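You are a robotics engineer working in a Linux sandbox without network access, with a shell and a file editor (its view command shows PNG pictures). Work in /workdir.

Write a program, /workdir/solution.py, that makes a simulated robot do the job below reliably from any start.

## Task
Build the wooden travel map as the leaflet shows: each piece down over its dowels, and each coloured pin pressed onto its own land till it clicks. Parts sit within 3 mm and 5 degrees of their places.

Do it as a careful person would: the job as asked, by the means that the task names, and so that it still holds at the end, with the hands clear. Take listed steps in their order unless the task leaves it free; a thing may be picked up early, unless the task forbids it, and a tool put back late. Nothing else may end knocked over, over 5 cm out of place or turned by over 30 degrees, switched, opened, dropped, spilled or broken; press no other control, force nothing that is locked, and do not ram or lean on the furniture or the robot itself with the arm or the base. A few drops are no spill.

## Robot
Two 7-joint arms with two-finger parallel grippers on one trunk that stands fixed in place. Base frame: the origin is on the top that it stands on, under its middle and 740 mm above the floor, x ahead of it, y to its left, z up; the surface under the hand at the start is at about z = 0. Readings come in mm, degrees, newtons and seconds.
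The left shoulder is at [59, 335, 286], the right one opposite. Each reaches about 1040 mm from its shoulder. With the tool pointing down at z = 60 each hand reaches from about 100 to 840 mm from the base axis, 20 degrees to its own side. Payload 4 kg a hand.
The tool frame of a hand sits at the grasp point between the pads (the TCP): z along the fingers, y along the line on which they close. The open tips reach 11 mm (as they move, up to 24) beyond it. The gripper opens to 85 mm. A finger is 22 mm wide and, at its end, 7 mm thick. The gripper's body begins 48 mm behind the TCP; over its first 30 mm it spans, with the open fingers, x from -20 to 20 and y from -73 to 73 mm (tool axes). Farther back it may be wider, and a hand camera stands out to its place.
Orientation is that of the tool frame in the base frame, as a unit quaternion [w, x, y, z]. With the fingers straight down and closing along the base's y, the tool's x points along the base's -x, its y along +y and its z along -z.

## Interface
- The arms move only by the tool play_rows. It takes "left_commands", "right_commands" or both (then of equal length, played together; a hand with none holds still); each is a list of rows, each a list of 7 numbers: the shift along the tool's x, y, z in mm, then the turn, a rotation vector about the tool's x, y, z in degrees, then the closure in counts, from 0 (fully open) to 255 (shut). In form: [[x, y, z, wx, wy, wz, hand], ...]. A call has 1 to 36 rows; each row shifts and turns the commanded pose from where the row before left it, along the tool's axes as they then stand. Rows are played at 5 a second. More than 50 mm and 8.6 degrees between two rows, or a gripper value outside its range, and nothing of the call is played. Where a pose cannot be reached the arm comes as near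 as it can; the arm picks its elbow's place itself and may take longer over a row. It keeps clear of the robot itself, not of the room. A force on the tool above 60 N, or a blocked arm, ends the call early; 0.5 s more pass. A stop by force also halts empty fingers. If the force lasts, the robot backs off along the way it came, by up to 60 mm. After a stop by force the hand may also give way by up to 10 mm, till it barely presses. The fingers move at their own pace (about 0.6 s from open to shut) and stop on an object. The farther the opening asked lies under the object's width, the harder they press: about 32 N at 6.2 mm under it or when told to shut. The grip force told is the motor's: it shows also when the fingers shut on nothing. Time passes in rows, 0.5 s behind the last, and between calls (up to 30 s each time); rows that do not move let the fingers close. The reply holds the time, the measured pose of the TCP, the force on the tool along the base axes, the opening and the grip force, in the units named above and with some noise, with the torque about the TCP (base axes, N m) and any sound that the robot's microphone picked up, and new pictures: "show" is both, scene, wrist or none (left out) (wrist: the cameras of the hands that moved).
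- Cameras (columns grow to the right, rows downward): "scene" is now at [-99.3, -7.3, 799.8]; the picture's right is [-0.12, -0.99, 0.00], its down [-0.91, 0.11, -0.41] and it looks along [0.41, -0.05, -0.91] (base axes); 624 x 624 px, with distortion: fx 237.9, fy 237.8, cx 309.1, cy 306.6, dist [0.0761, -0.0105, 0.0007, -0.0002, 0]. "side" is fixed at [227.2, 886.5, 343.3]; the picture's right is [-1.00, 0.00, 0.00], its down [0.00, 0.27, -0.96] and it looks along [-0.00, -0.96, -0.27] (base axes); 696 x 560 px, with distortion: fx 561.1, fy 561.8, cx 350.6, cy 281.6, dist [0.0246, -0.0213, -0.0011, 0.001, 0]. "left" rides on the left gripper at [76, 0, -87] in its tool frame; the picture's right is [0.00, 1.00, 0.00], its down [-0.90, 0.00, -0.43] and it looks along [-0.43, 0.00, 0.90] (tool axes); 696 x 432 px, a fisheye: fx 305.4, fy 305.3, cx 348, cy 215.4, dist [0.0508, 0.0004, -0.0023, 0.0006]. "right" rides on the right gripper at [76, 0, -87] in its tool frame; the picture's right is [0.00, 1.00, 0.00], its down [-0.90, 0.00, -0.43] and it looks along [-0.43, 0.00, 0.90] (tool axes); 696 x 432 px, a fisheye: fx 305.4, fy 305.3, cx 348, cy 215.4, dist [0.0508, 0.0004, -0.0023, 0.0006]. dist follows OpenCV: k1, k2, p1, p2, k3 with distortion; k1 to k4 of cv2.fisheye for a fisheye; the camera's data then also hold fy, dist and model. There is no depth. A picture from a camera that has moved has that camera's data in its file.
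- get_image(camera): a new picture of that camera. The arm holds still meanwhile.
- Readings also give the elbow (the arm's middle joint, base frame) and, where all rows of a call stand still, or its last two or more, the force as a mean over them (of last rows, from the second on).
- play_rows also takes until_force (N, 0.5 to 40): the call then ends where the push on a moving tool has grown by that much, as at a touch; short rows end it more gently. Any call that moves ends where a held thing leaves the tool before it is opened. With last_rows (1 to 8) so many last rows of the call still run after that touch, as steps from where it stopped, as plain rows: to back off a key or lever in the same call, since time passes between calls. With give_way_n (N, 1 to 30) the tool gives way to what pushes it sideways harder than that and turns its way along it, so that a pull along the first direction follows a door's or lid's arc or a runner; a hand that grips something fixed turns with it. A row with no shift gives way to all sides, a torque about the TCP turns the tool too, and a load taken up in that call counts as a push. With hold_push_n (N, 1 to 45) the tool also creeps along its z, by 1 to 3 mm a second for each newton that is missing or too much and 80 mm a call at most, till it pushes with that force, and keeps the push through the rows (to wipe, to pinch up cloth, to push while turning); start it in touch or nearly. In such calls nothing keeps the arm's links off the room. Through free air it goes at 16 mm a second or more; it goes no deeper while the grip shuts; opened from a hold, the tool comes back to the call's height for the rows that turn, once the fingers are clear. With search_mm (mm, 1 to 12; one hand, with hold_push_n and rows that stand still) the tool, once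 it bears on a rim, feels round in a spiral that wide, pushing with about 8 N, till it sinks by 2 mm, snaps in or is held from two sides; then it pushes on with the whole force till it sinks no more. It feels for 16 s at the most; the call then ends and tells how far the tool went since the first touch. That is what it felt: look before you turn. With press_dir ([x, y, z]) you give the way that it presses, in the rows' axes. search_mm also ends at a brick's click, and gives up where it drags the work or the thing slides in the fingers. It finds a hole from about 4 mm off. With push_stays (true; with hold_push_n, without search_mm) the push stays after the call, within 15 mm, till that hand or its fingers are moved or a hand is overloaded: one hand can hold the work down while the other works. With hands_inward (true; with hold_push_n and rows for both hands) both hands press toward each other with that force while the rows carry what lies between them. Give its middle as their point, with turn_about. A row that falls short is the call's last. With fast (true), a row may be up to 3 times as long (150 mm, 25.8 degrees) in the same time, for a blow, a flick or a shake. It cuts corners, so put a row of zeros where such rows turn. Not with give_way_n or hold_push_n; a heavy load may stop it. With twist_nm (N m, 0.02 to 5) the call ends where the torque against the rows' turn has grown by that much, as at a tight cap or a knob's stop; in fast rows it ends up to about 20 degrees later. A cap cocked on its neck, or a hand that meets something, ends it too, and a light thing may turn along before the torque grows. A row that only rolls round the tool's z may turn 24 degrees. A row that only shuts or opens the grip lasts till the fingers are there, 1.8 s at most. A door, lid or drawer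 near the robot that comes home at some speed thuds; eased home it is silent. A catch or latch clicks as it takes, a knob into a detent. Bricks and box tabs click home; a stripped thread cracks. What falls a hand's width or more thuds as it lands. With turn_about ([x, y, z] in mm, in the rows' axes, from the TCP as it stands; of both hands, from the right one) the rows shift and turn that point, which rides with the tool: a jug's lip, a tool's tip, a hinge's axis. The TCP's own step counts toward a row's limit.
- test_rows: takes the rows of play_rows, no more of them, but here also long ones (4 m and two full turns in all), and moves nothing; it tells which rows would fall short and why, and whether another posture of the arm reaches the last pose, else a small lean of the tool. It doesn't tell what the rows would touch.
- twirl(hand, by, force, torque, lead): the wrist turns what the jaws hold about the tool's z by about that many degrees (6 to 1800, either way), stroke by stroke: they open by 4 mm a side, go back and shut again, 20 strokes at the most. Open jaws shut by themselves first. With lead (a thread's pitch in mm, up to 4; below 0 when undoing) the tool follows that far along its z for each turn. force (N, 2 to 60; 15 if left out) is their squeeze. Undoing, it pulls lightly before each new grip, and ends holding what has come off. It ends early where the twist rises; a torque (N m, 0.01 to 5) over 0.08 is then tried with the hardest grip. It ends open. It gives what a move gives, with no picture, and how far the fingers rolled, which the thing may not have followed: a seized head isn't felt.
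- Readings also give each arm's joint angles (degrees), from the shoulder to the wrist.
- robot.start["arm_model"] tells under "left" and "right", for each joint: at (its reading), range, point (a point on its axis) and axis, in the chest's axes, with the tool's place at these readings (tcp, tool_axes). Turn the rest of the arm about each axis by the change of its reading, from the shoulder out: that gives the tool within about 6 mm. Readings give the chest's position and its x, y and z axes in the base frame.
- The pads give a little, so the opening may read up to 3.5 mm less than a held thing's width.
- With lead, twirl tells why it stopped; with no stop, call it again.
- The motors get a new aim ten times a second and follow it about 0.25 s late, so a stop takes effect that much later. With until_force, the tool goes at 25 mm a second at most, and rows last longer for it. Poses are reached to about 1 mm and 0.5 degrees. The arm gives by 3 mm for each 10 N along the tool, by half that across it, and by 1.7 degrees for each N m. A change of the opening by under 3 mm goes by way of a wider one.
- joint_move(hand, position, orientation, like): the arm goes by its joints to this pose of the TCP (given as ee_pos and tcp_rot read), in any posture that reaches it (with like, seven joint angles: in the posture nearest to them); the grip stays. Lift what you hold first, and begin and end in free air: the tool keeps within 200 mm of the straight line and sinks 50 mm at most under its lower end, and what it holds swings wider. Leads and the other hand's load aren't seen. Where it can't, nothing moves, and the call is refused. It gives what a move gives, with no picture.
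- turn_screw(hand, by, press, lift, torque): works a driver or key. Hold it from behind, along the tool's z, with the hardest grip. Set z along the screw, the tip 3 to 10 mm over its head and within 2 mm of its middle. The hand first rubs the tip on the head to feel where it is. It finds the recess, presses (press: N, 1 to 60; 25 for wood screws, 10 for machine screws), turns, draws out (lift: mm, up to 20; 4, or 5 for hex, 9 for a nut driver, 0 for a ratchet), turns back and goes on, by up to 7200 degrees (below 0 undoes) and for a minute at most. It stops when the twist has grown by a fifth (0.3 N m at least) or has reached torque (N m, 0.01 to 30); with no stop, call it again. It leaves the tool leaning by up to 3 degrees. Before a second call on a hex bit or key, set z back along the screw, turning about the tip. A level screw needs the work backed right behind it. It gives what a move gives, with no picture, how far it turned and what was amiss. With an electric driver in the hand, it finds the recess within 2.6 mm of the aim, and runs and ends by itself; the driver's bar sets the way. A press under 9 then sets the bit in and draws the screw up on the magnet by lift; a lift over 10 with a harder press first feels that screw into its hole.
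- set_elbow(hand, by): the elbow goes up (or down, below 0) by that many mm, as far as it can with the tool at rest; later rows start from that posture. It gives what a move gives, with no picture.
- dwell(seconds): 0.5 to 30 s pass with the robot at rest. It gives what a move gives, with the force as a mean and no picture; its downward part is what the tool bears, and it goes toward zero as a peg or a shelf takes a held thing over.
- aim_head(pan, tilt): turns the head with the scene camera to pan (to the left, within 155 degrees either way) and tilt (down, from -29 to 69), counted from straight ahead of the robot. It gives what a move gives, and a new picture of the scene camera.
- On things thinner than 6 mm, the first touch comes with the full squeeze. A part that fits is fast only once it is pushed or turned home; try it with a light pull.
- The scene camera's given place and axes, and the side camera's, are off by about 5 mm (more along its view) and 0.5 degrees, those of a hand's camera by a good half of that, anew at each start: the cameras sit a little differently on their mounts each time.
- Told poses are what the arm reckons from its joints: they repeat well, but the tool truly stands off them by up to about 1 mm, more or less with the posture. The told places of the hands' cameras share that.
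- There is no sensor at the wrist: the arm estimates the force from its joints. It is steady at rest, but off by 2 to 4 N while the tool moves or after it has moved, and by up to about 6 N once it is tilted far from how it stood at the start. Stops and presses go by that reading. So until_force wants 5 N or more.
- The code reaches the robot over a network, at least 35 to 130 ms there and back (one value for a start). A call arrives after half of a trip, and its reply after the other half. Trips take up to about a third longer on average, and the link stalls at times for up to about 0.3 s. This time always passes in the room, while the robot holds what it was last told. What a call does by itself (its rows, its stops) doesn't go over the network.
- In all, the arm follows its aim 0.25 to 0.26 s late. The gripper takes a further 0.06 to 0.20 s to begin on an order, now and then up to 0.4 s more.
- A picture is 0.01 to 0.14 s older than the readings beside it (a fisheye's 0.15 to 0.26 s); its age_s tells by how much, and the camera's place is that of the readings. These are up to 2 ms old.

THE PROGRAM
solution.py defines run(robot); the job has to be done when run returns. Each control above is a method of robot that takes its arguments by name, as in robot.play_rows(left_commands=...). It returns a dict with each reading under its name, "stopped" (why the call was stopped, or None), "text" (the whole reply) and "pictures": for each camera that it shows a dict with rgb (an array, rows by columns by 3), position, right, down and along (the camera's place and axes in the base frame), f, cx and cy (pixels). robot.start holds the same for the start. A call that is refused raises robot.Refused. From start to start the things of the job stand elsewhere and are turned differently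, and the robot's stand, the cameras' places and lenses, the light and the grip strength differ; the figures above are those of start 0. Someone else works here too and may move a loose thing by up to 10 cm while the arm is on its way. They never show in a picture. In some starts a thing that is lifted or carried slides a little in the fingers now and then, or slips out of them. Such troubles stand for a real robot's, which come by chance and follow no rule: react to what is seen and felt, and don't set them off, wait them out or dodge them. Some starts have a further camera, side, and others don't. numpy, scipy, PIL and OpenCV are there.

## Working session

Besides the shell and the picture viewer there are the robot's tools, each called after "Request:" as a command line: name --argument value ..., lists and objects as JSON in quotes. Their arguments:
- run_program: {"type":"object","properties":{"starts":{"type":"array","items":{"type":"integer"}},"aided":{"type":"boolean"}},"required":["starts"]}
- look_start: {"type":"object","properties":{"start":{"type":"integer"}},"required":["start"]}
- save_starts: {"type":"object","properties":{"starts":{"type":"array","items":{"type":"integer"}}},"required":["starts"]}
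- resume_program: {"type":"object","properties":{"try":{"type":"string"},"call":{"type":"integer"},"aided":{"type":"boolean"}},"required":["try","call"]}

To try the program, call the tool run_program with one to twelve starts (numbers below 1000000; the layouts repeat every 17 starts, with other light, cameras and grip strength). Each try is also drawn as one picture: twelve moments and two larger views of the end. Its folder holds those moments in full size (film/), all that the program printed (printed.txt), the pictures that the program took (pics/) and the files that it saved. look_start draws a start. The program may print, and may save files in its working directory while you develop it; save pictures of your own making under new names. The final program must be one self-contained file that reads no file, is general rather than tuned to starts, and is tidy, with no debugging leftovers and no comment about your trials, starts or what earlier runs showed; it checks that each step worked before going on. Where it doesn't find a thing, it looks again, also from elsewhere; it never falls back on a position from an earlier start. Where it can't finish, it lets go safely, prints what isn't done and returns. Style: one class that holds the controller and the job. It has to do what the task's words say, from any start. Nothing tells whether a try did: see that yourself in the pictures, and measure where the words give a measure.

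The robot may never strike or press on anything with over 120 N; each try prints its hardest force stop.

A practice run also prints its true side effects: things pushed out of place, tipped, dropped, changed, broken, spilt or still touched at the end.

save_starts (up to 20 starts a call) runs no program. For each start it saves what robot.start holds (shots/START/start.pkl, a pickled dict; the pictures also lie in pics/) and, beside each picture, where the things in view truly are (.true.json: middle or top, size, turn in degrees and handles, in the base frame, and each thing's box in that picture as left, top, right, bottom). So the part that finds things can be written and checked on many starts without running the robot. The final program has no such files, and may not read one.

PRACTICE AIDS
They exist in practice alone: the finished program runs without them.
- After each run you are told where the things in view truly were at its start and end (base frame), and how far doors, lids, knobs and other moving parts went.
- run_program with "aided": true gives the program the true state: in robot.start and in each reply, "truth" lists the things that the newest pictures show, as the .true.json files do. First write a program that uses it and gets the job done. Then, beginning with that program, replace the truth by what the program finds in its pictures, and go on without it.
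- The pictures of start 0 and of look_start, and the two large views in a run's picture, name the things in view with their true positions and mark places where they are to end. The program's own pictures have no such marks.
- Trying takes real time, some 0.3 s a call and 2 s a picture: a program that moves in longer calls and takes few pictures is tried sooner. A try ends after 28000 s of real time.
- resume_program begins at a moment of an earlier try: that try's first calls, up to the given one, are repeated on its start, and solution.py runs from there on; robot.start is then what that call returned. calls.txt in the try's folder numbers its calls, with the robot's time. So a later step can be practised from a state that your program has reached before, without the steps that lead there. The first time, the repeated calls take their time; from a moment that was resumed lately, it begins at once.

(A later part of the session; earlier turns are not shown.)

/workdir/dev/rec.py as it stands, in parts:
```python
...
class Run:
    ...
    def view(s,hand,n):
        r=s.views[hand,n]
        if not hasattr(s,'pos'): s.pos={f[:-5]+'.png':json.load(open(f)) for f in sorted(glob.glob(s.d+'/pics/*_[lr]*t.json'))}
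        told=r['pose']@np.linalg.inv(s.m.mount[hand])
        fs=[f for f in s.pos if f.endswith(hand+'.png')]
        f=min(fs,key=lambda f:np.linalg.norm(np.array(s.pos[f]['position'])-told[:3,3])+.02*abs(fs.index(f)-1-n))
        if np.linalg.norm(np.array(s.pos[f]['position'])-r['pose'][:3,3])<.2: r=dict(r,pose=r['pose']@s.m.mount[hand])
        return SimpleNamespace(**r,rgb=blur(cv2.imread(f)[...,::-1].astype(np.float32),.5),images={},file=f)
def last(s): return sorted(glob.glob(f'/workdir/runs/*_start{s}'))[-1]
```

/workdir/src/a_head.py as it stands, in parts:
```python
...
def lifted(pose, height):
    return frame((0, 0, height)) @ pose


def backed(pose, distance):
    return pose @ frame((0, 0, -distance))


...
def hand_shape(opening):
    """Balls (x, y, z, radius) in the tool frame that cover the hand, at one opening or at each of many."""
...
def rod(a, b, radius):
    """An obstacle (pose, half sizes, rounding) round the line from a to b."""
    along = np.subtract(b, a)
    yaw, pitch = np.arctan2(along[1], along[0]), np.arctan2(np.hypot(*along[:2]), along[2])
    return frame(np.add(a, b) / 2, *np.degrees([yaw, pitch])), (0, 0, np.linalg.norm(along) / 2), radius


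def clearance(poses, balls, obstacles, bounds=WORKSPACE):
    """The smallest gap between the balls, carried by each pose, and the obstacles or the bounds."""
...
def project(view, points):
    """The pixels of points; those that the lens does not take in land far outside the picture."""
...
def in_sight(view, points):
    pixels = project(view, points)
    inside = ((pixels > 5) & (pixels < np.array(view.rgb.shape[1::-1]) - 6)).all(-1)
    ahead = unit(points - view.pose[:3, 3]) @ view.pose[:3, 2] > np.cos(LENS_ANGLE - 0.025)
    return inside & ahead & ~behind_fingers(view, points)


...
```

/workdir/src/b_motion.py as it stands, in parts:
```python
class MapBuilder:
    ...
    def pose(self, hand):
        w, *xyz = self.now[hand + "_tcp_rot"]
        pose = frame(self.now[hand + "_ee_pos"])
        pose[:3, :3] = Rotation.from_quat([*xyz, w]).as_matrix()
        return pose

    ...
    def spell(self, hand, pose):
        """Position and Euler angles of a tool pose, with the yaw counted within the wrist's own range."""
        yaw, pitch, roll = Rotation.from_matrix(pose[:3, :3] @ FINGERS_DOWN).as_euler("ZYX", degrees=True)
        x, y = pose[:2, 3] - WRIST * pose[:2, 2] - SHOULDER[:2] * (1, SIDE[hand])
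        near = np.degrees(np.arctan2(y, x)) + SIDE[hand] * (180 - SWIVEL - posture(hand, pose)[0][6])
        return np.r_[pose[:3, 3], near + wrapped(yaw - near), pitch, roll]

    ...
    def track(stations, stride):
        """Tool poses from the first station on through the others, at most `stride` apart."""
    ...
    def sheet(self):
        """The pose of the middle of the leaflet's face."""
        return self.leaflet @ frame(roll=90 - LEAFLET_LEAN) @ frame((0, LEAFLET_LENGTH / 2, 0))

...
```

```bash
cd /workdir; cat src/t_stress.py src/t_dev.py; cat dev/sum.sh; ls runs | tail -20; grep -n "" runs/015_start45/log.txt | awk -F: '{print}' | grep -v "  try" | sed -n '1,400p' | tail -150 | cut -c1-200
```

```text
    def log(self, *a):
        print('%5.0f' % self.now['time'], file=open('log.txt', 'a'), *[np.round(np.float64(x), 2) if isinstance(x, (float, np.ndarray, np.floating)) else x for x in a])


def run(robot):
    import pickle, copy
    np.set_printoptions(precision=2, suppress=True, linewidth=200)
    m = MapBuilder(robot)
    record, view0, follow0 = [], m.view, m.follow
    def view(camera):
        v = view0(camera); v.n = len([r for r in record if r[0] == 'view' and r[1]['hand'] == camera]); v.time = m.now['time']
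        record.append(('view', {k: x for k, x in vars(v).items() if k not in ('rgb', 'images')}))
        return v
    def follow(name, v, pose, slack):
        out = follow0(name, v, pose, slack)
        record.append(('follow', dict(name=name, hand=v.hand, n=v.n, pose=pose, slack=slack, out=out, held=m.held and m.held.name, done=list(m.done), time=m.now['time'])))
        return out
    rng = np.random.default_rng(int(abs(robot.start['left_ee_pos'][0] * 10)))
    put0, dropped, shift_at = m.put, set(), rng.choice([*LANDS, *PINS])
    def put(plan):
        nonlocal shift_at
        if plan.name == shift_at and plan.final:
            shift_at, b = None, m.board['left']
            m.move_board(b, frame((-rng.uniform(0, 40), rng.choice([-70, 70]), 0)) @ b @ frame(yaw=rng.uniform(-12, 12)))
            plan.goal = frame((m.seat(plan.hand, plan.name) - plan.goal)[:3, 3]) @ plan.goal
            m.log('SHIFT', plan.name)
            return put0(plan)
        if not plan.final or plan.name in dropped or rng.random() > (0.6 if plan.name in PINS else 0.3): return put0(plan)
        dropped.add(plan.name)
        a, b = m.spell(plan.hand, m.pose(plan.hand)), m.spell(plan.hand, m.tool_for(lifted(plan.goal, m.headroom(plan.name, plan.goal))))
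        c = a + rng.uniform(0.2, 1) * (b - a)
        if not m.travel(plan.hand, tool(c[:3], c[3], c[4] + rng.uniform(-9, 9), c[5] + rng.uniform(-9, 9))): return put0(plan) if m.still_holds(plan.hand) else False
        m.log('DROP', plan.name, c[:3])
        m.grip(plan.hand, 40); m.grip(plan.hand, 0); m.still_holds(plan.hand)
        return False
    m.view, m.follow, m.put = view, follow, put
    try:
        m.build()
    finally:
        pickle.dump(dict(record=record, **{k: getattr(m, k) for k in ('board', 'leaflet', 'mount', 'cast', 'table_hue', 'where', 'bare')}), open('record.pkl', 'wb'))

    def log(self, *a):
        print('%5.0f' % self.now['time'], file=open('log.txt', 'a'), *[np.round(np.float64(x), 2) if isinstance(x, (float, np.ndarray, np.floating)) else x for x in a])


def run(robot):
    import pickle, copy
    np.set_printoptions(precision=2, suppress=True, linewidth=200)
    m = MapBuilder(robot)
    record, view0, follow0 = [], m.view, m.follow
    def view(camera):
        v = view0(camera); v.n = len([r for r in record if r[0] == 'view' and r[1]['hand'] == camera]); v.time = m.now['time']
        record.append(('view', {k: x for k, x in vars(v).items() if k not in ('rgb', 'images')}))
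        return v
    def follow(name, v, pose, slack):
        out = follow0(name, v, pose, slack)
        record.append(('follow', dict(name=name, hand=v.hand, n=v.n, pose=pose, slack=slack, out=out, held=m.held and m.held.name, done=list(m.done), time=m.now['time'])))
        return out
    m.view, m.follow = view, follow
    try:
        m.build()
    finally:
        pickle.dump(dict(record=record, **{k: getattr(m, k) for k in ('board', 'leaflet', 'mount', 'cast', 'table_hue', 'where', 'bare')}), open('record.pkl', 'wb'))
#!/bin/bash
# short digest of the last run of each start
for s in "$@"; do d=$(ls -d /workdir/runs/*_start$s | tail -1); echo "== $d: $(tail -1 $d/printed.txt | cut -c1-100)"
grep -E "RESULT.*(False|None)|LOST|SEARCH|TOUCH|NOT ARR|TEST|PRESS|REFUSED|BOARD|DOUBT|plan.* False|locate.*False" $d/log.txt | cut -c1-${W:-150} | head -${N:-14}; done
009_start23
009_start27
010_start0
011_start21
011_start23
011_start27
012_start23
013_start23
014_start18
014_start19
014_start24
014_start29
014_start30
014_start31
015_start25
015_start32
015_start33
015_start37
015_start43
015_start45
311:  872 align [-0.23 -0.05  0.33  0.04 -0.06 -0.03]
312:  873 grip blue 18.9 [-0.24 -0.06  0.48  0.04 -0.06 -0.03]
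313:  880 follow blue 1.0 [ 0.08  0.09 -1.2  -0.14  1.23 -0.  ] 0.98
314:  880 follow Europe 0.5 [-0.12  0.73  0.72 -0.02  0.    0.99] 0.43
315:  880 follow Europe 0.49 [-0.05  0.73  0.79 -0.02  0.    0.95] 0.43
316:  880 seat blue [0. 0. 0.] [ -0.46   0.89 -34.04  -0.05  -0.97  -0.  ]
317:  883 align [ 0.34 -0.06  0.43 -0.19  0.06 -0.01]
318:  886 lower -1.5 False True [-1.  -1.4 12.2] [-0.1  0. ]
319:  890 follow blue 0.77 [-0.15  0.05 -0.71  0.02 -0.12  0.  ] 0.83
320:  890 follow blue 0.77 [-0.15  0.04 -0.71  0.01 -0.12  0.  ] 0.83
321:  890 RESULT blue True 890.2
322:  890 plan orange left 0.55 True 33.99 [280.14 386.37  33.51 179.21 -10.     0.  ] [414.47 245.06  70.02 176.84  -9.91   0.04]
323:  899 follow orange 1.0 [ 1.04 -0.46  0.48 -0.   -0.   -0.  ] 0.87
324:  902 align [ 0.16  0.    0.49  0.16 -0.25 -0.26]
325:  903 grip orange 18.9 [ 0.27 -0.1   0.57  0.16 -0.25 -0.26]
326:  906 DROP orange [351.62 317.06 106.21]
327:  910 LOST orange None [351.5 316.3 105.9]
328:  910 RESULT orange False 909.6
336:  939 locate orange 0.95 [223.13 320.97   8.99]
337:  939 plan orange right 7.55 True 33.98 [ 249.24  313.94   33.15 -179.7   -32.37  -11.77] [ 392.05  244.06   65.69 -173.24   50.05   -0.04]
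338:  946 follow orange 0.99 [ 1.1  -0.51 -0.36 -0.85 -4.34 -0.  ] 0.96
339:  952 align [-0.02 -0.8   0.18 -0.18 -0.38 -0.28]
340:  953 grip orange 16.6 [ 0.03 -0.64  0.47 -0.18 -0.38 -0.28]
341:  960 follow orange 0.79 [-0.79 -0.65 -0.18 -1.73  3.39  0.  ] 0.79
342:  960 follow orange 0.82 [ 3.24  0.77 -0.55  1.87 -6.36 -0.  ] 0.88
343:  960 follow Asia 0.83 [-1.97  0.46  0.33 -0.01 -0.02  0.66] 0.52
344:  960 seat orange [-0.    0.    0.33] [ -7.74  -4.17 -34.33  -1.61   6.24   0.09]
345:  961 align [-0.17  0.28  0.12 -0.18 -0.39 -0.05]
346:  965 lower -0.09 False True [-2.1 -0.7 12.9] [0.  0.6]
347:  969 follow orange 0.91 [-0.68  1.01  0.17  0.46  0.41  0.  ] 0.94
348:  969 RESULT orange True 968.9
349:  969 plan purple left 0.02 True 33.99 [ 445.05 -105.     34.03  210.39    0.      0.  ] [520.18 279.63  70.13 206.84   0.06   0.07]
350:  982 follow purple 0.98 [ 0.91 -1.26 -0.04  0.    0.    0.  ] 0.89
351:  986 align [-0.28  0.02 -0.19  0.   -0.    0.46]
352:  987 grip purple 18.9 [-0.23 -0.07 -0.39 -0.38 -0.34  0.35]
353:  989 SHIFT purple
354:  993 follow purple 0.92 [ 0.1  -0.68  0.44  0.1   1.69 -0.  ] 0.95
355:  993 follow Australia 0.07 [ 1.67 -0.15 -0.02 -0.    0.   -0.21] -0.01
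356:  993 follow Australia 0.02 [-2.79  1.71  0.11  0.   -0.    0.18] -0.02
357: 1004 lower 0.75 True False [-0.2  0.7  3.5] [ 0.2 -0.3]
370: 1016 locate Australia 0.71 [519.66 281.88  15.36]
372: 1016 locate compass rose 0.97 [502.88 -17.98  16.43]
385: 1016 locate white 0.82 [375.26 109.16  36.92]
387: 1016 locate red 0.94 [408.    17.81  36.77]
393: 1016 locate yellow 0.57 [490.08  66.61  34.7 ]
395: 1016 locate green 1.0 [463.71 156.58  37.33]
399: 1016 locate blue 0.88 [395.7  166.14  36.81]
405: 1016 locate orange 0.88 [412.91 249.94  33.88]
406: 1016 DOUBT white
415: 1038 locate white 0.9 [375.06 109.54  36.14]
416: 1038 DOUBT yellow
427: 1056 locate yellow 0.62 [489.94  66.99  75.62]
433: 1070 locate yellow 0.76 [489.58  67.74  34.29]
434: 1070 BOARD [451.73 130.47  15.54] 13
435: 1070 RESULT purple False 1070.1
437: 1088 locate purple 1.0 [ 445.88 -106.59   -1.27]
438: 1088 plan purple left 0.02 True 33.99 [ 445.88 -106.59   32.33  150.1     0.      0.  ] [520.57 281.63  70.13 146.74   0.09  -0.01]
439: 1093 follow purple 1.0 [-0.19 -0.15  0.37 -0.   -0.   -0.  ] 0.87
440: 1096 align [ 0.39 -0.3  -0.61  0.14  0.09 -0.23]
441: 1098 grip purple 18.2 [ 0.48 -0.35 -0.5  -0.09 -0.33 -0.23]
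442: 1103 follow purple 0.97 [-0.15 -0.19  0.64  0.42  0.24 -0.  ] 0.92
443: 1103 follow Australia 0.94 [-0.22  1.61 -0.16  0.03  0.   -0.17] 0.75
444: 1103 seat purple [ 0.   -0.   -0.16] [ -1.75  -0.4  -35.88  -0.58  -0.29  -0.  ]
445: 1105 align [ 0.36 -0.32 -0.21  0.18 -0.46  0.  ]
446: 1108 lower -0.82 True True [-0.1  1.3  4. ] [ 0.8 -0.3]
447: 1111 follow purple 0.95 [ 0.49 -0.19 -0.08  0.16  0.2  -0.  ] 0.94
448: 1111 RESULT purple True 1111.2
449: 1111 plan white right 0.01 True 33.99 [ 375.06  109.54   69.74 -134.92    0.      0.  ] [ 363.33   91.58   69.67 -133.31    0.05    0.01]
450: 1121 follow white 0.75 [-0.34  0.52 -0.33 -0.    0.   -0.  ] 0.92
451: 1121 follow white 0.74 [-0.34  0.52 -0.33 -0.    0.   -0.  ] 0.92
452: 1124 align [-0.32  0.17  0.49  0.04 -0.11  0.2 ]
453: 1126 grip white 18.9 [-0.38  0.1   0.69 -0.35  0.23  0.2 ]
454: 1128 DROP white [371.29 104.82 106.5 ]
455: 1132 LOST white None [370.7 104.6 106.1]
456: 1132 RESULT white False 1131.5
469: 1144 locate white 0.66 [390.32 109.86  40.61]
482: 1163 locate white 0.8 [390.04 109.93  38.76]
483: 1163 plan white left 0.01 True 33.98 [390.04 109.93  72.36 199.69   0.     0.  ] [364.    90.12  70.04 196.74   0.07   0.06]
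484: 1180 follow white 0.75 [ 0.24 -2.1  -0.9  -0.    0.   -0.  ] 0.88
485: 1180 follow white 0.75 [ 0.24 -2.1  -0.9  -0.    0.   -0.  ] 0.88
486: 1184 align [-0.31  0.1   0.45  0.04 -0.23  0.12]
487: 1185 grip white 18.9 [-0.32  0.1   0.55  0.04 -0.23  0.12]
488: 1188 follow white 0.91 [-3.7  -1.67 -0.37 -2.77 10.01 -0.01] 0.95
489: 1188 follow Greenland 0.09 [-1.38  1.98  0.06 -0.   -0.    0.26] 0.12
490: 1188 follow Greenland 0.13 [-14.05  12.03   0.56  -0.    -0.02   0.54] 0.21
491: 1196 lower -2.58 False False [-0.1  0.1  3.4] [-0.6  0.2]
503: 1208 locate Greenland 0.5 False
505: 1208 locate compass rose 0.93 [503.1  -18.31  15.79]
511: 1208 locate red 0.82 [407.87  17.78  30.26]
517: 1208 locate yellow 0.65 [490.35  66.23  34.9 ]
519: 1208 locate green 0.95 [463.89 156.7   36.53]
521: 1208 locate blue 0.9 [395.81 166.37  36.18]
523: 1208 locate orange 0.9 [413.18 244.67  34.76]
525: 1208 locate purple 0.99 [519.26 281.69  34.75]
526: 1208 DOUBT Greenland
538: 1226 locate Greenland 0.5 False
539: 1226 DOUBT red
541: 1246 locate red 1.0 [407.65  18.17  33.54]
542: 1246 BOARD [451.58 129.81  15.54] 13
543: 1246 RESULT white False 1246.1
555: 1255 locate compass rose 0.85 [501.81 -16.66  16.41]
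557: 1255 locate red 1.0 [407.11  19.64  37.32]
563: 1255 locate yellow 0.81 [489.02  68.16  35.37]
567: 1255 locate green 0.86 [463.06 158.16  37.38]
573: 1255 locate blue 0.84 [394.39 168.02  37.38]
584: 1255 locate orange 0.77 [412.98 245.51  37.11]
590: 1255 locate purple 0.78 [518.03 282.22  37.72]
591: 1255 BOARD [450.66 131.26  15.54] 13
592: 1255 RESULT Greenland True 1254.9
593: 1255 plan white left 0.02 True 33.99 [390.27 107.9   68.87 220.01   0.     0.  ] [364.49  91.16  70.04 216.65   0.04   0.08]
594: 1271 follow white 0.77 [ 0.75  0.45 -0.21 -0.01 -0.   -0.  ] 0.96
595: 1271 follow white 0.75 [ 0.72  0.45 -0.23 -0.01 -0.   -0.  ] 0.96
596: 1275 align [ 0.5   0.06  0.14  0.25 -0.03 -0.03]
597: 1276 grip white 18.2 [ 0.16  0.16  0.24 -0.04 -0.26 -0.03]
598: 1280 follow white 0.93 [-0.5  -1.4  -0.62 -2.    0.62  0.  ] 0.91
599: 1280 follow Greenland 0.04 [-1.19 -0.34  0.04  0.   -0.    0.12] 0.07
600: 1280 follow Greenland 0.18 [-6.81  8.94  0.37 -0.01 -0.    0.  ] 0.24
601: 1287 lower -0.45 False False [-0.9  1.6  6.6] [0.8 0.1]
603: 1300 locate compass rose 0.91 [503.14 -18.28  15.4 ]
605: 1300 locate red 1.0 [408.56  18.42  38.77]
611: 1300 locate yellow 0.7 [490.27  66.27  34.9 ]
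615: 1300 locate green 0.9 [464.04 156.62  36.26]
621: 1300 locate blue 0.84 [395.77 166.35  36.44]
625: 1300 locate orange 0.9 [413.13 244.37  35.03]
631: 1300 locate purple 0.81 [519.97 281.77  32.35]
644: 1300 locate Greenland 0.5 False
645: 1300 DOUBT Greenland
658: 1323 locate Greenland 0.5 False
659: 1323 BOARD [451.76 129.86  15.54] 13
660: 1323 RESULT white False 1322.6
667: 1332 locate compass rose 0.85 [501.95 -16.35  17.06]
669: 1332 locate red 1.0 [407.34  20.03  37.81]
675: 1332 locate yellow 0.76 [489.35  68.16  35.9 ]
679: 1332 locate green 0.87 [463.31 158.13  37.39]
685: 1332 locate blue 0.83 [394.92 168.16  38.06]
696: 1332 locate orange 0.76 [412.91 245.75  35.27]
702: 1332 locate purple 0.78 [518.81 282.68  36.22]
703: 1332 BOARD [450.92 131.47  15.54] 13
704: 1332 RESULT Greenland True 1332.3
715: 1345 locate compass rose 0.85 [501.69 -16.19  17.76]
717: 1345 locate red 0.97 [407.3   19.8   38.21]
723: 1345 locate yellow 0.78 [489.39  68.01  35.21]
727: 1345 locate green 0.88 [463.28 158.2   37.44]
731: 1345 locate blue 0.86 [394.69 168.03  37.96]
742: 1345 locate orange 0.76 [412.87 245.92  35.95]
748: 1345 locate purple 0.77 [518.82 283.05  35.93]
754: 1345 locate Greenland 0.5 False
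755: 1345 DOUBT Greenland
766: 1362 locate Greenland 0.5 False
767: 1362 BOARD [450.85 131.5   15.54] 13
```

```bash
cd /workdir; grep -v "  try" runs/015_start45/log.txt | grep -E -n "Greenland|white|DROP|SHIFT|BOARD" | head -70 | cut -c1-180; ls runs/015_start45; tail -40 runs/015_start45/printed.txt | cut -c1-200
```

```text
18:  108 locate Greenland 0.95 [ 562.37 -310.42    0.36]
25:  108 locate white 0.95 [206.01 228.49   0.47]
43:  146 plan Greenland right 0.14 True 34.0 [ 562.38 -310.42   35.26  -90.59    0.      0.  ] [364.84  90.85  49.97 -63.19   0.01   0.06]
44:  153 follow Greenland 0.91 [ 1.07 -0.13  0.5   0.    0.   -0.68] 0.98
46:  158 grip Greenland 12.8 [ 0.42 -0.48  0.64 -0.08 -0.24 -0.19]
47:  161 DROP Greenland [ 519.99 -221.63   95.04]
48:  164 LOST Greenland None [ 519.5 -221.5   95.1]
49:  167 RESULT Greenland False 167.4
50:  182 locate Greenland 0.98 [ 514.21 -222.46   -0.96]
51:  182 plan Greenland right 0.08 True 34.0 [ 514.21 -222.46   33.94 -239.95    0.      0.  ] [ 364.84   90.85   49.97 -223.19    0.01   -0.05]
52:  189 follow Greenland 0.97 [ 0.68  0.64  0.54 -0.   -0.   -0.53] 0.94
54:  195 grip Greenland 12.8 [ 0.38 -0.06  0.12  0.    0.   -0.03]
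55:  200 follow Greenland 0.92 [-0.31  0.49 -0.11  0.71  0.55  1.14] 0.46
57:  200 seat Greenland [-0.   -0.   -0.25] [  0.41  -1.76 -44.94  -0.64  -0.73  -1.03]
60:  210 follow Greenland 0.95 [ 1.25 -0.72  0.38 -0.16 -0.03 -0.6 ] 0.95
61:  210 RESULT Greenland True 210.5
121:  367 DROP compass rose [539.37 -81.23  94.26]
138:  438 plan white right 0.0 True 33.99 [ 206.01  228.49   34.07 -152.69    0.      0.  ] [ 364.89   91.25   69.67 -153.21    0.06   -0.01]
139:  445 follow white 0.87 [-0.17 -0.41  0.82  0.    0.    0.  ] 1.0
141:  449 grip white 18.9 [ 0.11 -0.61  0.21 -0.16  0.19  0.34]
142:  454 follow white 0.72 [ 0.37 -0.22  0.29 -3.33  2.22  0.01] 0.94
143:  454 follow white 0.71 [-0.18 -0.04  0.19 -0.15  4.77 -0.  ] 0.95
144:  454 follow Greenland 0.91 [-0.69 -0.06  0.53 -0.03 -0.01 -0.05] 0.89
145:  454 seat white [-0.    0.    0.53] [  1.64   1.71 -35.72   3.43  -2.12   0.06]
148:  464 follow white 0.95 [-0.94 -0.01 -0.14  0.15  0.07 -0.  ] 0.96
149:  464 RESULT white True 464.5
165:  513 DROP yellow [325.55  75.84 105.99]
196:  652 DROP green [446.17 145.29  96.8 ]
231:  793 DROP blue [348.86 121.77 106.96]
260:  906 DROP orange [351.62 317.06 106.21]
280:  989 SHIFT purple
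287: 1016 locate white 0.82 [375.26 109.16  36.92]
293: 1016 DOUBT white
294: 1038 locate white 0.9 [375.06 109.54  36.14]
298: 1070 BOARD [451.73 130.47  15.54] 13
312: 1111 plan white right 0.01 True 33.99 [ 375.06  109.54   69.74 -134.92    0.      0.  ] [ 363.33   91.58   69.67 -133.31    0.05    0.01]
313: 1121 follow white 0.75 [-0.34  0.52 -0.33 -0.    0.   -0.  ] 0.92
314: 1121 follow white 0.74 [-0.34  0.52 -0.33 -0.    0.   -0.  ] 0.92
316: 1126 grip white 18.9 [-0.38  0.1   0.69 -0.35  0.23  0.2 ]
317: 1128 DROP white [371.29 104.82 106.5 ]
318: 1132 LOST white None [370.7 104.6 106.1]
319: 1132 RESULT white False 1131.5
320: 1144 locate white 0.66 [390.32 109.86  40.61]
321: 1163 locate white 0.8 [390.04 109.93  38.76]
322: 1163 plan white left 0.01 True 33.98 [390.04 109.93  72.36 199.69   0.     0.  ] [364.    90.12  70.04 196.74   0.07   0.06]
323: 1180 follow white 0.75 [ 0.24 -2.1  -0.9  -0.    0.   -0.  ] 0.88
324: 1180 follow white 0.75 [ 0.24 -2.1  -0.9  -0.    0.   -0.  ] 0.88
326: 1185 grip white 18.9 [-0.32  0.1   0.55  0.04 -0.23  0.12]
327: 1188 follow white 0.91 [-3.7  -1.67 -0.37 -2.77 10.01 -0.01] 0.95
328: 1188 follow Greenland 0.09 [-1.38  1.98  0.06 -0.   -0.    0.26] 0.12
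329: 1188 follow Greenland 0.13 [-14.05  12.03   0.56  -0.    -0.02   0.54] 0.21
331: 1208 locate Greenland 0.5 False
339: 1208 DOUBT Greenland
340: 1226 locate Greenland 0.5 False
343: 1246 BOARD [451.58 129.81  15.54] 13
344: 1246 RESULT white False 1246.1
352: 1255 BOARD [450.66 131.26  15.54] 13
353: 1255 RESULT Greenland True 1254.9
354: 1255 plan white left 0.02 True 33.99 [390.27 107.9   68.87 220.01   0.     0.  ] [364.49  91.16  70.04 216.65   0.04   0.08]
355: 1271 follow white 0.77 [ 0.75  0.45 -0.21 -0.01 -0.   -0.  ] 0.96
356: 1271 follow white 0.75 [ 0.72  0.45 -0.23 -0.01 -0.   -0.  ] 0.96
358: 1276 grip white 18.2 [ 0.16  0.16  0.24 -0.04 -0.26 -0.03]
359: 1280 follow white 0.93 [-0.5  -1.4  -0.62 -2.    0.62  0.  ] 0.91
360: 1280 follow Greenland 0.04 [-1.19 -0.34  0.04  0.   -0.    0.12] 0.07
361: 1280 follow Greenland 0.18 [-6.81  8.94  0.37 -0.01 -0.    0.  ] 0.24
370: 1300 locate Greenland 0.5 False
371: 1300 DOUBT Greenland
372: 1323 locate Greenland 0.5 False
373: 1323 BOARD [451.76 129.86  15.54] 13
374: 1323 RESULT white False 1322.6
calls.txt
film
film.png
log.txt
pics
printed.txt
record.pkl
solution.py
Not done: Greenland, white
```

```bash
cd /workdir; cat dev/rec.py; cat dev/util.py; cat src/lands.txt | cut -c1-160
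```

```text
import sys; sys.path.insert(0,'/workdir/dev')
from edges import *
class Run:
    def __init__(s,d):
        s.d=d; R=pickle.load(open(d+'/record.pkl','rb')); s.R=R
        m=s.m=MapBuilder(SimpleNamespace(start=dict(time=0))); m.log=lambda *a:0
        for k in R:
            if k!='record': setattr(m,k,R[k])
        s.views={(r['hand'],r['n']):r for k,r in R['record'] if k=='view' and r['hand']!='scene'}
        s.follows=[r for k,r in R['record'] if k=='follow']
        s.calls=[(int(l.split()[0]),float(l.split()[1])) for l in open(d+'/calls.txt') if l[0].isdigit()]
    def view(s,hand,n):
        r=s.views[hand,n]
        if not hasattr(s,'pos'): s.pos={f[:-5]+'.png':json.load(open(f)) for f in sorted(glob.glob(s.d+'/pics/*_[lr]*t.json'))}
        told=r['pose']@np.linalg.inv(s.m.mount[hand])
        fs=[f for f in s.pos if f.endswith(hand+'.png')]
        f=min(fs,key=lambda f:np.linalg.norm(np.array(s.pos[f]['position'])-told[:3,3])+.02*abs(fs.index(f)-1-n))
        if np.linalg.norm(np.array(s.pos[f]['position'])-r['pose'][:3,3])<.2: r=dict(r,pose=r['pose']@s.m.mount[hand])
        return SimpleNamespace(**r,rgb=blur(cv2.imread(f)[...,::-1].astype(np.float32),.5),images={},file=f)
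def last(s): return sorted(glob.glob(f'/workdir/runs/*_start{s}'))[-1]
import sys, pickle, glob, time, json, os
sys.path.insert(0,'/workdir')
import numpy as np, cv2
np.set_printoptions(precision=2,suppress=True,linewidth=200)
def sheet(tiles,n,name='m'):
    tiles=list(tiles)
    while len(tiles)%n: tiles.append(tiles[0]*0)
    cv2.imwrite(f'/workdir/tmp/{name}.png',np.vstack([np.hstack(tiles[i:i+n]) for i in range(0,len(tiles),n)])[...,::-1])
def survey(d):
    S=pickle.load(open(d+'/survey.pkl','rb'))
    for v in S['views']: v.rgb=v.rgb.astype(np.float32)
    return S
def truth(s):
    out={}
    for f in glob.glob(f'/workdir/shots/{s%17}/pics/*.true.json'):
        d=json.load(open(f)); d=d if isinstance(d,list) else d.get('things',d)
        for t in d: out[t['name']]=t
    return out
def truth_poses(s):
    import solution as S
    T=truth(s); out={}
    for n,l in S.LANDS.items():
        t=T[n.lower()+(' piece' if n!='compass rose' else '')]; V=np.array(l[3:]); c=(V.max(0)+V.min(0))/2
        out[n]=S.frame((*t['centre'][:2],0),t['yaw'])@S.frame((*(np.array(l[0])-c),0))
    for n in S.PINS:
        t=T[n+' map pin']; out[n]=S.frame((*t['centre'][:2],t['centre'][2]-14)); 
        if t.get('tilt',0)>20: out[n]=S.frame(t['centre'],0,90)@S.frame((0,0,-14))
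    return out
LANDS = {
    "North America": [
        (-114.2, 37.2), (-144.0, 68.9), (-90.8, 40.4), (-181.7, 83.0), (-110.4, 81.3), (-105.7, 64.4),
        (-92.0, 55.3), (-87.5, 69.0), (-73.4, 64.4), (-63.1, 52.4), (-80.3, 39.0), (-89.6, 16.3),
        (-96.6, 20.8), (-108.0, 16.3), (-97.7, 1.3), (-102.3, -4.8), (-118.5, 4.3), (-139.2, 31.3),
        (-143.8, 52.5), (-162.1, 64.6), (-187.4, 69.2)],
    "Greenland": [
        (-45.1, 83.6), (-63.3, 95.9), (-27.6, 94.4), (-80.2, 94.7), (-64.5, 103.5), (-29.8, 104.8),
        (-13.9, 97.4), (-20.7, 81.1), (-47.2, 62.9), (-58.7, 73.4), (-63.3, 85.6)],
    "Europe": [
        (33.2, 58.6), (11.5, 48.5), (51.7, 65.8), (24.1, 82.4), (48.4, 77.7), (62.1, 79.4), (59.8, 46.4),
        (37.0, 42.0), (31.1, 32.9), (18.4, 40.4), (5.9, 38.9), (0.0, 32.9), (-9.2, 32.9), (-8.2, 41.8),
        (-0.0, 44.8), (-2.4, 50.7), (11.5, 58.4), (8.1, 68.9)],
    "Asia": [
        (112.5, 44.9), (73.6, 29.8), (149.4, 68.8), (65.5, 79.3), (84.2, 85.2), (121.7, 92.9),
        (154.6, 85.7), (186.2, 79.3), (184.0, 58.5), (164.3, 61.5), (161.0, 43.4), (142.6, 32.8),
        (140.3, 13.4), (126.4, 5.8), (125.3, -9.2), (115.9, -9.1), (106.8, 8.7), (92.0, -13.7),
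        (81.5, 10.3), (69.0, 11.8), (55.0, -3.1), (43.5, 22.3), (41.2, 35.6), (63.1, 40.2)],
    "Africa": [
        (27.6, -10.2), (2.4, 5.8), (31.1, -52.7), (-4.8, 26.7), (13.9, 28.2), (25.4, 22.2), (37.9, 22.1),
        (50.7, -7.8), (59.7, -7.9), (47.1, -31.7), (48.3, -46.7), (37.9, -70.7), (24.0, -76.7),
        (16.0, -49.9), (17.2, -33.2), (11.5, -18.2), (-7.0, -18.1), (-17.3, -3.1), (-15.0, 13.2)],
    "South America": [
        (-60.9, -42.3), (-77.0, -24.3), (-70.1, -67.8), (-88.7, -13.8), (-77.1, -7.8), (-57.5, -18.2),
        (-37.8, -34.9), (-45.0, -58.1), (-72.4, -89.9), (-74.6, -105.3), (-83.9, -100.8), (-79.4, -52.9),
        (-91.0, -31.9)],
    "Australia": [
        (154.8, -60.2), (139.1, -66.1), (171.2, -67.6), (129.7, -57.5), (154.1, -39.4), (160.8, -48.0),
        (166.7, -37.8), (180.4, -63.2), (174.6, -82.5), (163.1, -81.1), (152.6, -75.1), (132.1, -78.1)],
    "compass rose": [
        (-144.9, -60.3), (-145.0, -45.8), (-145.0, -72.8), (-144.9, -18.2), (-135.8, -51.1),
        (-116.9, -60.3), (-135.7, -69.3), (-144.9, -88.4), (-154.2, -69.4), (-172.8, -60.3), (-154.2, -51.2)],
}
```

```bash
cd /workdir; grep -v "  try" runs/015_start45/log.txt | sed -n '138,260p' | cut -c1-170
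```

```text
  438 plan white right 0.0 True 33.99 [ 206.01  228.49   34.07 -152.69    0.      0.  ] [ 364.89   91.25   69.67 -153.21    0.06   -0.01]
  445 follow white 0.87 [-0.17 -0.41  0.82  0.    0.    0.  ] 1.0
  448 align [ 0.2  -0.56 -0.19  0.06 -0.22  0.34]
  449 grip white 18.9 [ 0.11 -0.61  0.21 -0.16  0.19  0.34]
  454 follow white 0.72 [ 0.37 -0.22  0.29 -3.33  2.22  0.01] 0.94
  454 follow white 0.71 [-0.18 -0.04  0.19 -0.15  4.77 -0.  ] 0.95
  454 follow Greenland 0.91 [-0.69 -0.06  0.53 -0.03 -0.01 -0.05] 0.89
  454 seat white [-0.    0.    0.53] [  1.64   1.71 -35.72   3.43  -2.12   0.06]
  458 align [-0.17 -0.29 -1.02  0.25  0.1   0.08]
  461 lower 1.48 True True [-0.4  0.7  2.4] [0.6 0.6]
  464 follow white 0.95 [-0.94 -0.01 -0.14  0.15  0.07 -0.  ] 0.96
  464 RESULT white True 464.5
  464 plan red left 0.23 True 33.98 [306.57 460.63  33.7  159.33 -10.     0.  ] [409.02  17.15  70.18 156.84  -9.91   0.  ]
  473 follow red 0.98 [ 0.5  -0.94 -0.09 -0.    0.    0.  ] 0.87
  478 align [ 0.35  0.29 -0.27 -0.04  0.03 -0.03]
  479 grip red 18.9 [ 0.33  0.29 -0.37 -0.04  0.03 -0.03]
  485 follow red 0.82 [ 0.12  0.03  0.46  1.67  0.2  -0.  ] 0.91
  485 follow North America 0.91 [ 0.19 -0.11 -0.29  0.01 -0.08 -0.02] 0.78
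  485 seat red [ 0.    0.   -0.29] [  0.47  -0.13 -38.18  -1.19  -0.41  -0.  ]
  487 align [ 0.14  0.36 -0.03 -0.53  0.11 -0.09]
  490 lower 0.28 True True [-1.   0.1  2.9] [ 0.3 -0.7]
  494 follow red 0.93 [-0.61  0.2  -0.14 -0.27  0.33 -0.  ] 0.82
  494 RESULT red True 493.5
  494 plan yellow right 0.0 True 33.99 [ 230.26   80.1    32.76 -162.46    0.      0.  ] [ 489.85   67.92   69.76 -163.21    0.05   -0.02]
  506 follow yellow 0.92 [-0.39  1.3  -0.09 -0.   -0.    0.  ] 0.97
  509 align [ 0.26  0.02 -0.17  0.09  0.13  0.29]
  510 grip yellow 18.9 [0.23 0.12 0.03 0.09 0.13 0.29]
  513 DROP yellow [325.55  75.84 105.99]
  516 LOST yellow None [326.3  76.1 106.1]
  516 RESULT yellow False 516.4
  541 locate yellow 0.78 [314.09  77.22   3.32]
  541 plan yellow right 11.36 False 44.16 [305.2   63.87  25.46  -0.     0.     0.  ] [197.67  39.16  29.09 -25.12   0.01  -0.05]
  557 follow yellow 0.94 [-1.96  1.58 -1.13  3.29 -6.38  0.  ] 0.98
  560 align [ 0.29 -0.36  1.89  0.08  0.24 -0.31]
  561 grip yellow 28.5 [ 0.28 -0.26  2.78  0.19  0.14 -0.07]
  565 follow yellow 0.87 [ 0.3   0.31 -0.63 -2.34 -0.36  0.  ] 0.95
  570 lower -0.73 False False [0.8 1.8 4.3] [1.1 0.5]
  574 RESULT yellow True 574.5
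  574 plan yellow left 4.57 True 33.99 [195.71  22.43  26.23  57.04 -42.97   0.  ] [494.1   81.76  68.82  76.77  40.02  -0.12]
  585 follow yellow 0.87 [-1.42 -2.48 -0.15 -4.97  2.57 -0.  ] 0.98
  590 align [-0.58  0.57 -0.02  0.11  0.57  0.34]
  591 grip yellow 18.9 [-0.65  0.57 -0.09  0.11  0.57  0.34]
  598 follow yellow 1.0 [-0.49  0.28  0.42 -0.69 -0.54 -0.  ] 0.97
  598 follow South America 1.0 [ 0.22 -0.47  0.01 -0.03 -0.01 -0.51] 0.77
  598 seat yellow [ 0.   -0.    0.01] [ -0.15   0.07 -35.2    0.91   0.77  -0.01]
  601 align [ 0.16  0.46 -0.63  0.05 -0.05 -0.05]
  604 lower 0.41 True True [-1.1  0.8  2.3] [-0.8  0.2]
  607 follow yellow 0.85 [-0.38 -1.4   0.85 -0.37  0.41  0.  ] 0.97
  607 RESULT yellow True 607.3
  607 plan green left 0.01 True 33.98 [265.93 -33.48  39.4   34.07   0.     0.  ] [463.85 156.89  70.14  36.84  -0.04  -0.08]
  612 follow green 0.0 [ 0.  0.  0.  0.  0. -0.] 0.04
  612 follow green 0.26 [ -5.27 -21.94  -0.5   -0.    -0.     0.  ] 0.89
  612 RESULT green False 612.2
  628 locate green 0.84 [264.17 -54.46   5.01]
  628 plan green left 8.41 True 33.99 [238.8  -52.99  27.35 176.68  33.11   0.  ] [476.95 170.84  64.46 226.74 -49.97   0.14]
  639 follow green 0.9 [-1.57  0.28 -1.02  0.98  7.29 -0.01] 0.98
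  644 align [ 0.62  0.69 -0.51  0.05  0.02 -0.22]
  646 grip green 18.9 [ 0.36  0.37  0.06  0.   -0.13 -0.12]
  652 DROP green [446.17 145.29  96.8 ]
  654 LOST green None [445.8 146.4  97.5]
  658 RESULT green False 657.8
  676 locate green 0.77 [457.15 141.5   27.23]
  676 plan green right 8.35 False 33.99 [481.45 135.08  51.06 -14.81  -6.99  -0.  ] [203.58 -37.37  30.78 -33.47  -7.    -0.  ]
  690 follow green 0.81 [-0.11  0.31  1.07 -3.43  6.73  0.03] 1.0
  694 align [ 0.52 -0.09 -0.39 -0.35  0.14  0.14]
  695 grip green 17.3 [ 0.6  -0.21  0.01 -0.24  0.13  0.02]
  701 follow green 0.65 [-0.42 -0.21  0.95 -1.66  7.12  0.01] 1.0
  701 follow green 0.63 [-0.46 -0.29  0.97 -1.75  7.33  0.01] 1.0
  706 lower -2.63 False False [0.8 1.4 0.1] [-0.6 -0.3]
  710 RESULT green True 710.5
  710 plan green right 5.23 True 33.99 [ 207.    -39.54   26.39 -213.4   -42.7     0.  ] [ 446.44  165.48   68.07 -203.25   40.03   -0.06]
  717 follow green 0.29 [-2.91  1.79 -0.09  3.69 -2.85 -0.01] 0.84
  717 follow green 0.81 [-7.96 -0.18 -1.    1.09 -4.07  0.01] 0.93
  720 align [-0.18 -0.43  0.8   0.07  0.06 -0.02]
  722 grip green 0.0 [-0.17 -0.51  0.92 -0.15 -0.36  0.09]
  725 RESULT green False 725.0
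  745 locate green 0.96 [170.25 -16.83   7.06]
  745 plan green left 5.12 True 33.99 [195.61 -32.93  26.48 147.59 -42.99   0.  ] [467.41 172.09  68.71  76.77  40.02  -0.12]
  753 follow green 0.93 [-0.16  0.02  0.03  0.17  0.07  0.  ] 0.99
  757 align [-0.53 -0.47  0.22 -0.07  0.25  0.25]
  758 grip green 18.9 [-0.6  -0.47  0.15 -0.07  0.25  0.25]
  766 follow green 1.0 [-0.79  0.23 -0.94 -0.4  -1.1  -0.  ] 0.98
  766 follow Africa 0.93 [ 0.42  0.05  0.79 -0.01  0.02 -0.19] 0.66
  766 seat green [0.   0.   0.79] [ -0.99  -0.26 -34.93   0.32   1.03  -0.  ]
  768 align [ 0.1   0.4  -0.59 -0.2  -0.36 -0.01]
  771 lower -2.02 False True [-2.7  2.8 12. ] [0.2 0.5]
  775 follow green 0.98 [-0.13  0.19 -0.36 -0.01 -0.54 -0.  ] 0.95
  775 RESULT green True 774.6
  775 plan blue right 0.01 True 33.99 [ 285.6    70.12   35.98 -150.54    0.      0.  ] [ 394.83  168.13   69.73 -153.21    0.06   -0.01]
  785 follow blue 0.03 [-0.5   3.05 -0.06 -0.   -0.    0.  ] 0.04
  785 follow blue 0.91 [  0.1  -12.85  -0.68  -0.01  -0.    -0.  ] 0.86
  788 align [-0.14  0.41  0.41  0.24 -0.06 -0.02]
  789 grip blue 18.2 [-0.48  0.79  1.91  0.05 -0.22 -0.02]
  793 DROP blue [348.86 121.77 106.96]
  796 LOST blue None [349.7 121.1 106.1]
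  796 RESULT blue False 795.6
  818 locate blue 0.95 [320.2  108.08   6.3 ]
  818 plan blue left 9.92 False 43.81 [313.39 121.63  25.47  -0.     0.    -0.  ] [203.93 -67.21  26.1   -0.58  -0.    -0.04]
  840 follow blue 0.97 [-4.52  0.6   1.11 -1.12 -3.9  -0.  ] 1.0
  843 align [-0.43  0.65  0.28 -0.12  0.24  0.16]
  844 grip blue 28.5 [-0.23  0.64  0.48 -0.12  0.14 -0.3 ]
  849 follow blue 0.77 [ 3.36 -0.89 -1.1   3.58  4.99 -0.  ] 0.99
  849 follow blue 0.8 [ 2.95 -0.57 -0.86  2.9   4.05 -0.  ] 0.99
  854 lower 0.39 True False [-0.9  0.6  4. ] [-0.8  0.9]
  858 RESULT blue True 857.8
  858 plan blue right 4.23 True 33.99 [209.83 -50.38  26.85 -88.37 -42.66   0.  ] [401.85 154.22  68.33 -63.16  40.01   0.07]
  868 follow blue 0.97 [-0.51 -0.24  0.1   0.15  0.11  0.  ] 1.0
  872 align [-0.23 -0.05  0.33  0.04 -0.06 -0.03]
  873 grip blue 18.9 [-0.24 -0.06  0.48  0.04 -0.06 -0.03]
  880 follow blue 1.0 [ 0.08  0.09 -1.2  -0.14  1.23 -0.  ] 0.98
  880 follow Europe 0.5 [-0.12  0.73  0.72 -0.02  0.    0.99] 0.43
  880 follow Europe 0.49 [-0.05  0.73  0.79 -0.02  0.    0.95] 0.43
  880 seat blue [0. 0. 0.] [ -0.46   0.89 -34.04  -0.05  -0.97  -0.  ]
  883 align [ 0.34 -0.06  0.43 -0.19  0.06 -0.01]
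  886 lower -1.5 False True [-1.  -1.4 12.2] [-0.1  0. ]
  890 follow blue 0.77 [-0.15  0.05 -0.71  0.02 -0.12  0.  ] 0.83
  890 follow blue 0.77 [-0.15  0.04 -0.71  0.01 -0.12  0.  ] 0.83
  890 RESULT blue True 890.2
  890 plan orange left 0.55 True 33.99 [280.14 386.37  33.51 179.21 -10.     0.  ] [414.47 245.06  70.02 176.84  -9.91   0.04]
  899 follow orange 1.0 [ 1.04 -0.46  0.48 -0.   -0.   -0.  ] 0.87
  902 align [ 0.16  0.    0.49  0.16 -0.25 -0.26]
  903 grip orange 18.9 [ 0.27 -0.1   0.57  0.16 -0.25 -0.26]
  906 DROP orange [351.62 317.06 106.21]
```

```bash
cd /workdir/dev; cat > when.py <<'E'
from rec import *
import sys
R=Run(last(int(sys.argv[1]))); P=np.array([float(x) for x in sys.argv[2:5]]); t0,t1=float(sys.argv[5]),float(sys.argv[6])
tiles=[]
for (h,n),r in sorted(R.views.items(),key=lambda kv:kv[1]['time']):
    if not t0<=r['time']<=t1: continue
    v=R.view(h,n)
    if not in_sight(v,P[None])[0]: continue
    d=np.linalg.norm(v.pose[:3,3]-P)
    if d>330: continue
    u=project(v,P[None])[0]; s=int(305*60/d)
    im=cv2.getRectSubPix(v.rgb.astype(np.float32),(2*s,2*s),tuple(map(float,u)))
    im=cv2.resize(im,(200,200)).clip(0,255).astype(np.uint8)
    cv2.circle(im,(100,100),3,(255,0,255),-1); cv2.putText(im,'%d %s'%(r['time'],h[0]),(4,16),0,.55,(255,0,0),2)
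    tiles.append(im)
print(len(tiles))
k=max(1,len(tiles)/35); tiles=[tiles[int(i*k)] for i in range(min(35,len(tiles)))]
sheet(tiles,7)
E
python3 when.py 45 364 91 57 460 1040
```

```text
37
```

View /workdir/tmp/m.png

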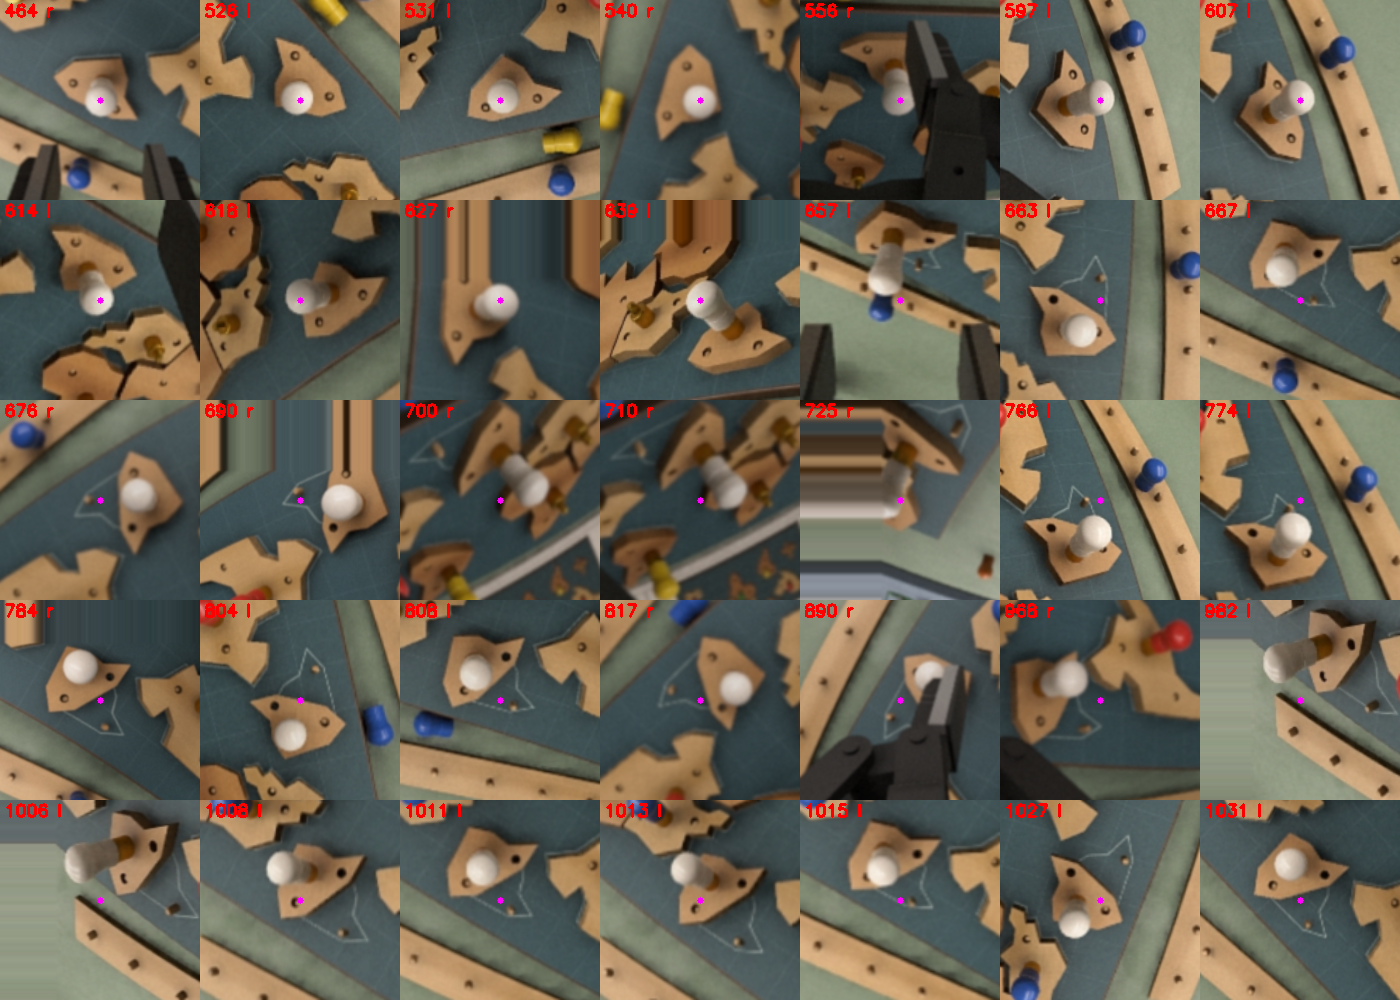

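```bash
cd /workdir; awk '$2>=636 && $2<=660' runs/015_start45/calls.txt | cut -c1-330; head -5 runs/015_start45/calls.txt | cut -c1-300; ls runs/015_start45/film | head -20
```

```text
329 639.4 s play_rows
330 641.9 s play_rows
331 644.1 s play_rows
332 645.7 s play_rows
333 647.3 s play_rows
334 647.3 s test_rows
335 651.5 s play_rows
336 652.9 s play_rows
337 654.5 s play_rows
338 656.0 s play_rows
339 657.8 s play_rows
340 658.0 s test_rows
1 11.2 s joint_move
2 17.1 s joint_move
3 18.2 s aim_head
4 18.7 s test_rows
5 22.5 s play_rows
00_0s.png
01_39s.png
02_88s.png
03_135s.png
04_200s.png
05_314s.png
06_445s.png
07_693s.png
08_818s.png
09_960s.png
10_1181s.png
11_1368s.png
```

```bash
cd /workdir/dev; cat > tmp1.py <<'E'
from rec import *
R=Run(last(45)); m=R.m
vs={int(r['time']):r for k,r in R.views.items() if 635<r['time']<660}
print(vs.keys())
a=vs[639]['tool']; b=vs[657]['tool']
print(m.spell('left',a), m.spell('left',b))
c=backed(b,-75)
white=[rod((364,91,44),(364,91,56),9.5)]
balls=hand_shape(40)
print(c[:3,3], clearance(c[None],balls,white))
g=[clearance(c[None],balls[i:i+1],white)[0] for i in range(len(balls))]; i=np.argmin(g); print(balls[i],g[i])
s=backed(a,-75); top=backed(lifted(s,15),(72-5-15)/-s[2,2])
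A,B=m.spell('left',top),m.spell('left',c); print(A,B)
for p in m.track([A,B],13):
    g=[clearance(p[None],balls[i:i+1],white)[0] for i in range(len(balls))]; i=np.argmin(g); print(p[:3,3],balls[i],round(g[i],1))
E
python3 tmp1.py
```

```text
dict_keys([639, 657])
[197.8  -50.3   91.4  176.81  33.25   0.12] [484.3  165.9  159.7  220.65 -33.86  -7.78]
[446.27 146.64  97.99] [76.27]
[-8.  23.5 20.4  3.6] 76.2689260556544
[204.82 -50.72  95.68 176.81  33.25   0.12] [446.27 146.64  97.99 220.65 -33.86  -7.78]
[212.61 -44.35  95.75] [ 85.   0. -99.  22.] 488.7
[220.39 -37.99  95.83] [ 85.   0. -99.  22.] 476.1
[228.18 -31.62  95.9 ] [ 85.   0. -99.  22.] 463.5
[235.97 -25.25  95.98] [ 85.   0. -99.  22.] 450.9
[243.76 -18.89  96.05] [ 85.   0. -99.  22.] 438.4
[251.55 -12.52  96.12] [ 85.   0. -99.  22.] 425.9
[259.34  -6.15  96.2 ] [ 85.   0. -99.  22.] 413.6
[267.13   0.21  96.27] [ 85.   0. -99.  22.] 401.4
[274.92   6.58  96.35] [ 85.   0. -99.  22.] 389.3
[282.71  12.95  96.42] [  8.  -23.5  20.4   3.6] 80.5
[290.49  19.31  96.5 ] [  8.  -23.5  20.4   3.6] 71.8
[298.28  25.68  96.57] [  8.  -23.5  20.4   3.6] 63.2
[306.07  32.05  96.65] [  8.  -23.5  20.4   3.6] 54.7
[313.86  38.41  96.72] [  8.  -23.5  20.4   3.6] 46.5
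[321.65  44.78  96.8 ] [  8.  -23.5  20.4   3.6] 38.6
[329.44  51.14  96.87] [  8.  -23.5  20.4   3.6] 31.1
[337.23  57.51  96.95] [  8.  -23.5  20.4   3.6] 24.2
[345.02  63.88  97.02] [  8.  -23.5  20.4   3.6] 18.5
[352.81  70.24  97.1 ] [  8.  -23.5  20.4   3.6] 14.5
[360.59  76.61  97.17] [  8.  -23.5  20.4   3.6] 13.0
[368.38  82.98  97.24] [  8.  -23.5  20.4   3.6] 14.4
[376.17  89.34  97.32] [  0.  -23.5  20.4   3.6] 17.4
[383.96  95.71  97.39] [ -8.  -23.5  20.4   3.6] 20.6
[391.75 102.08  97.47] [-8.  23.5 20.4  3.6] 24.2
[399.54 108.44  97.54] [-8.  23.5 20.4  3.6] 28.6
[407.33 114.81  97.62] [-8.  23.5 20.4  3.6] 34.6
[415.12 121.18  97.69] [-8.  23.5 20.4  3.6] 41.8
[422.91 127.54  97.77] [-8.  23.5 20.4  3.6] 49.8
[430.69 133.91  97.84] [-8.  23.5 20.4  3.6] 58.3
[438.48 140.28  97.92] [-8.  23.5 20.4  3.6] 67.1
[446.27 146.64  97.99] [-8.  23.5 20.4  3.6] 76.3
```

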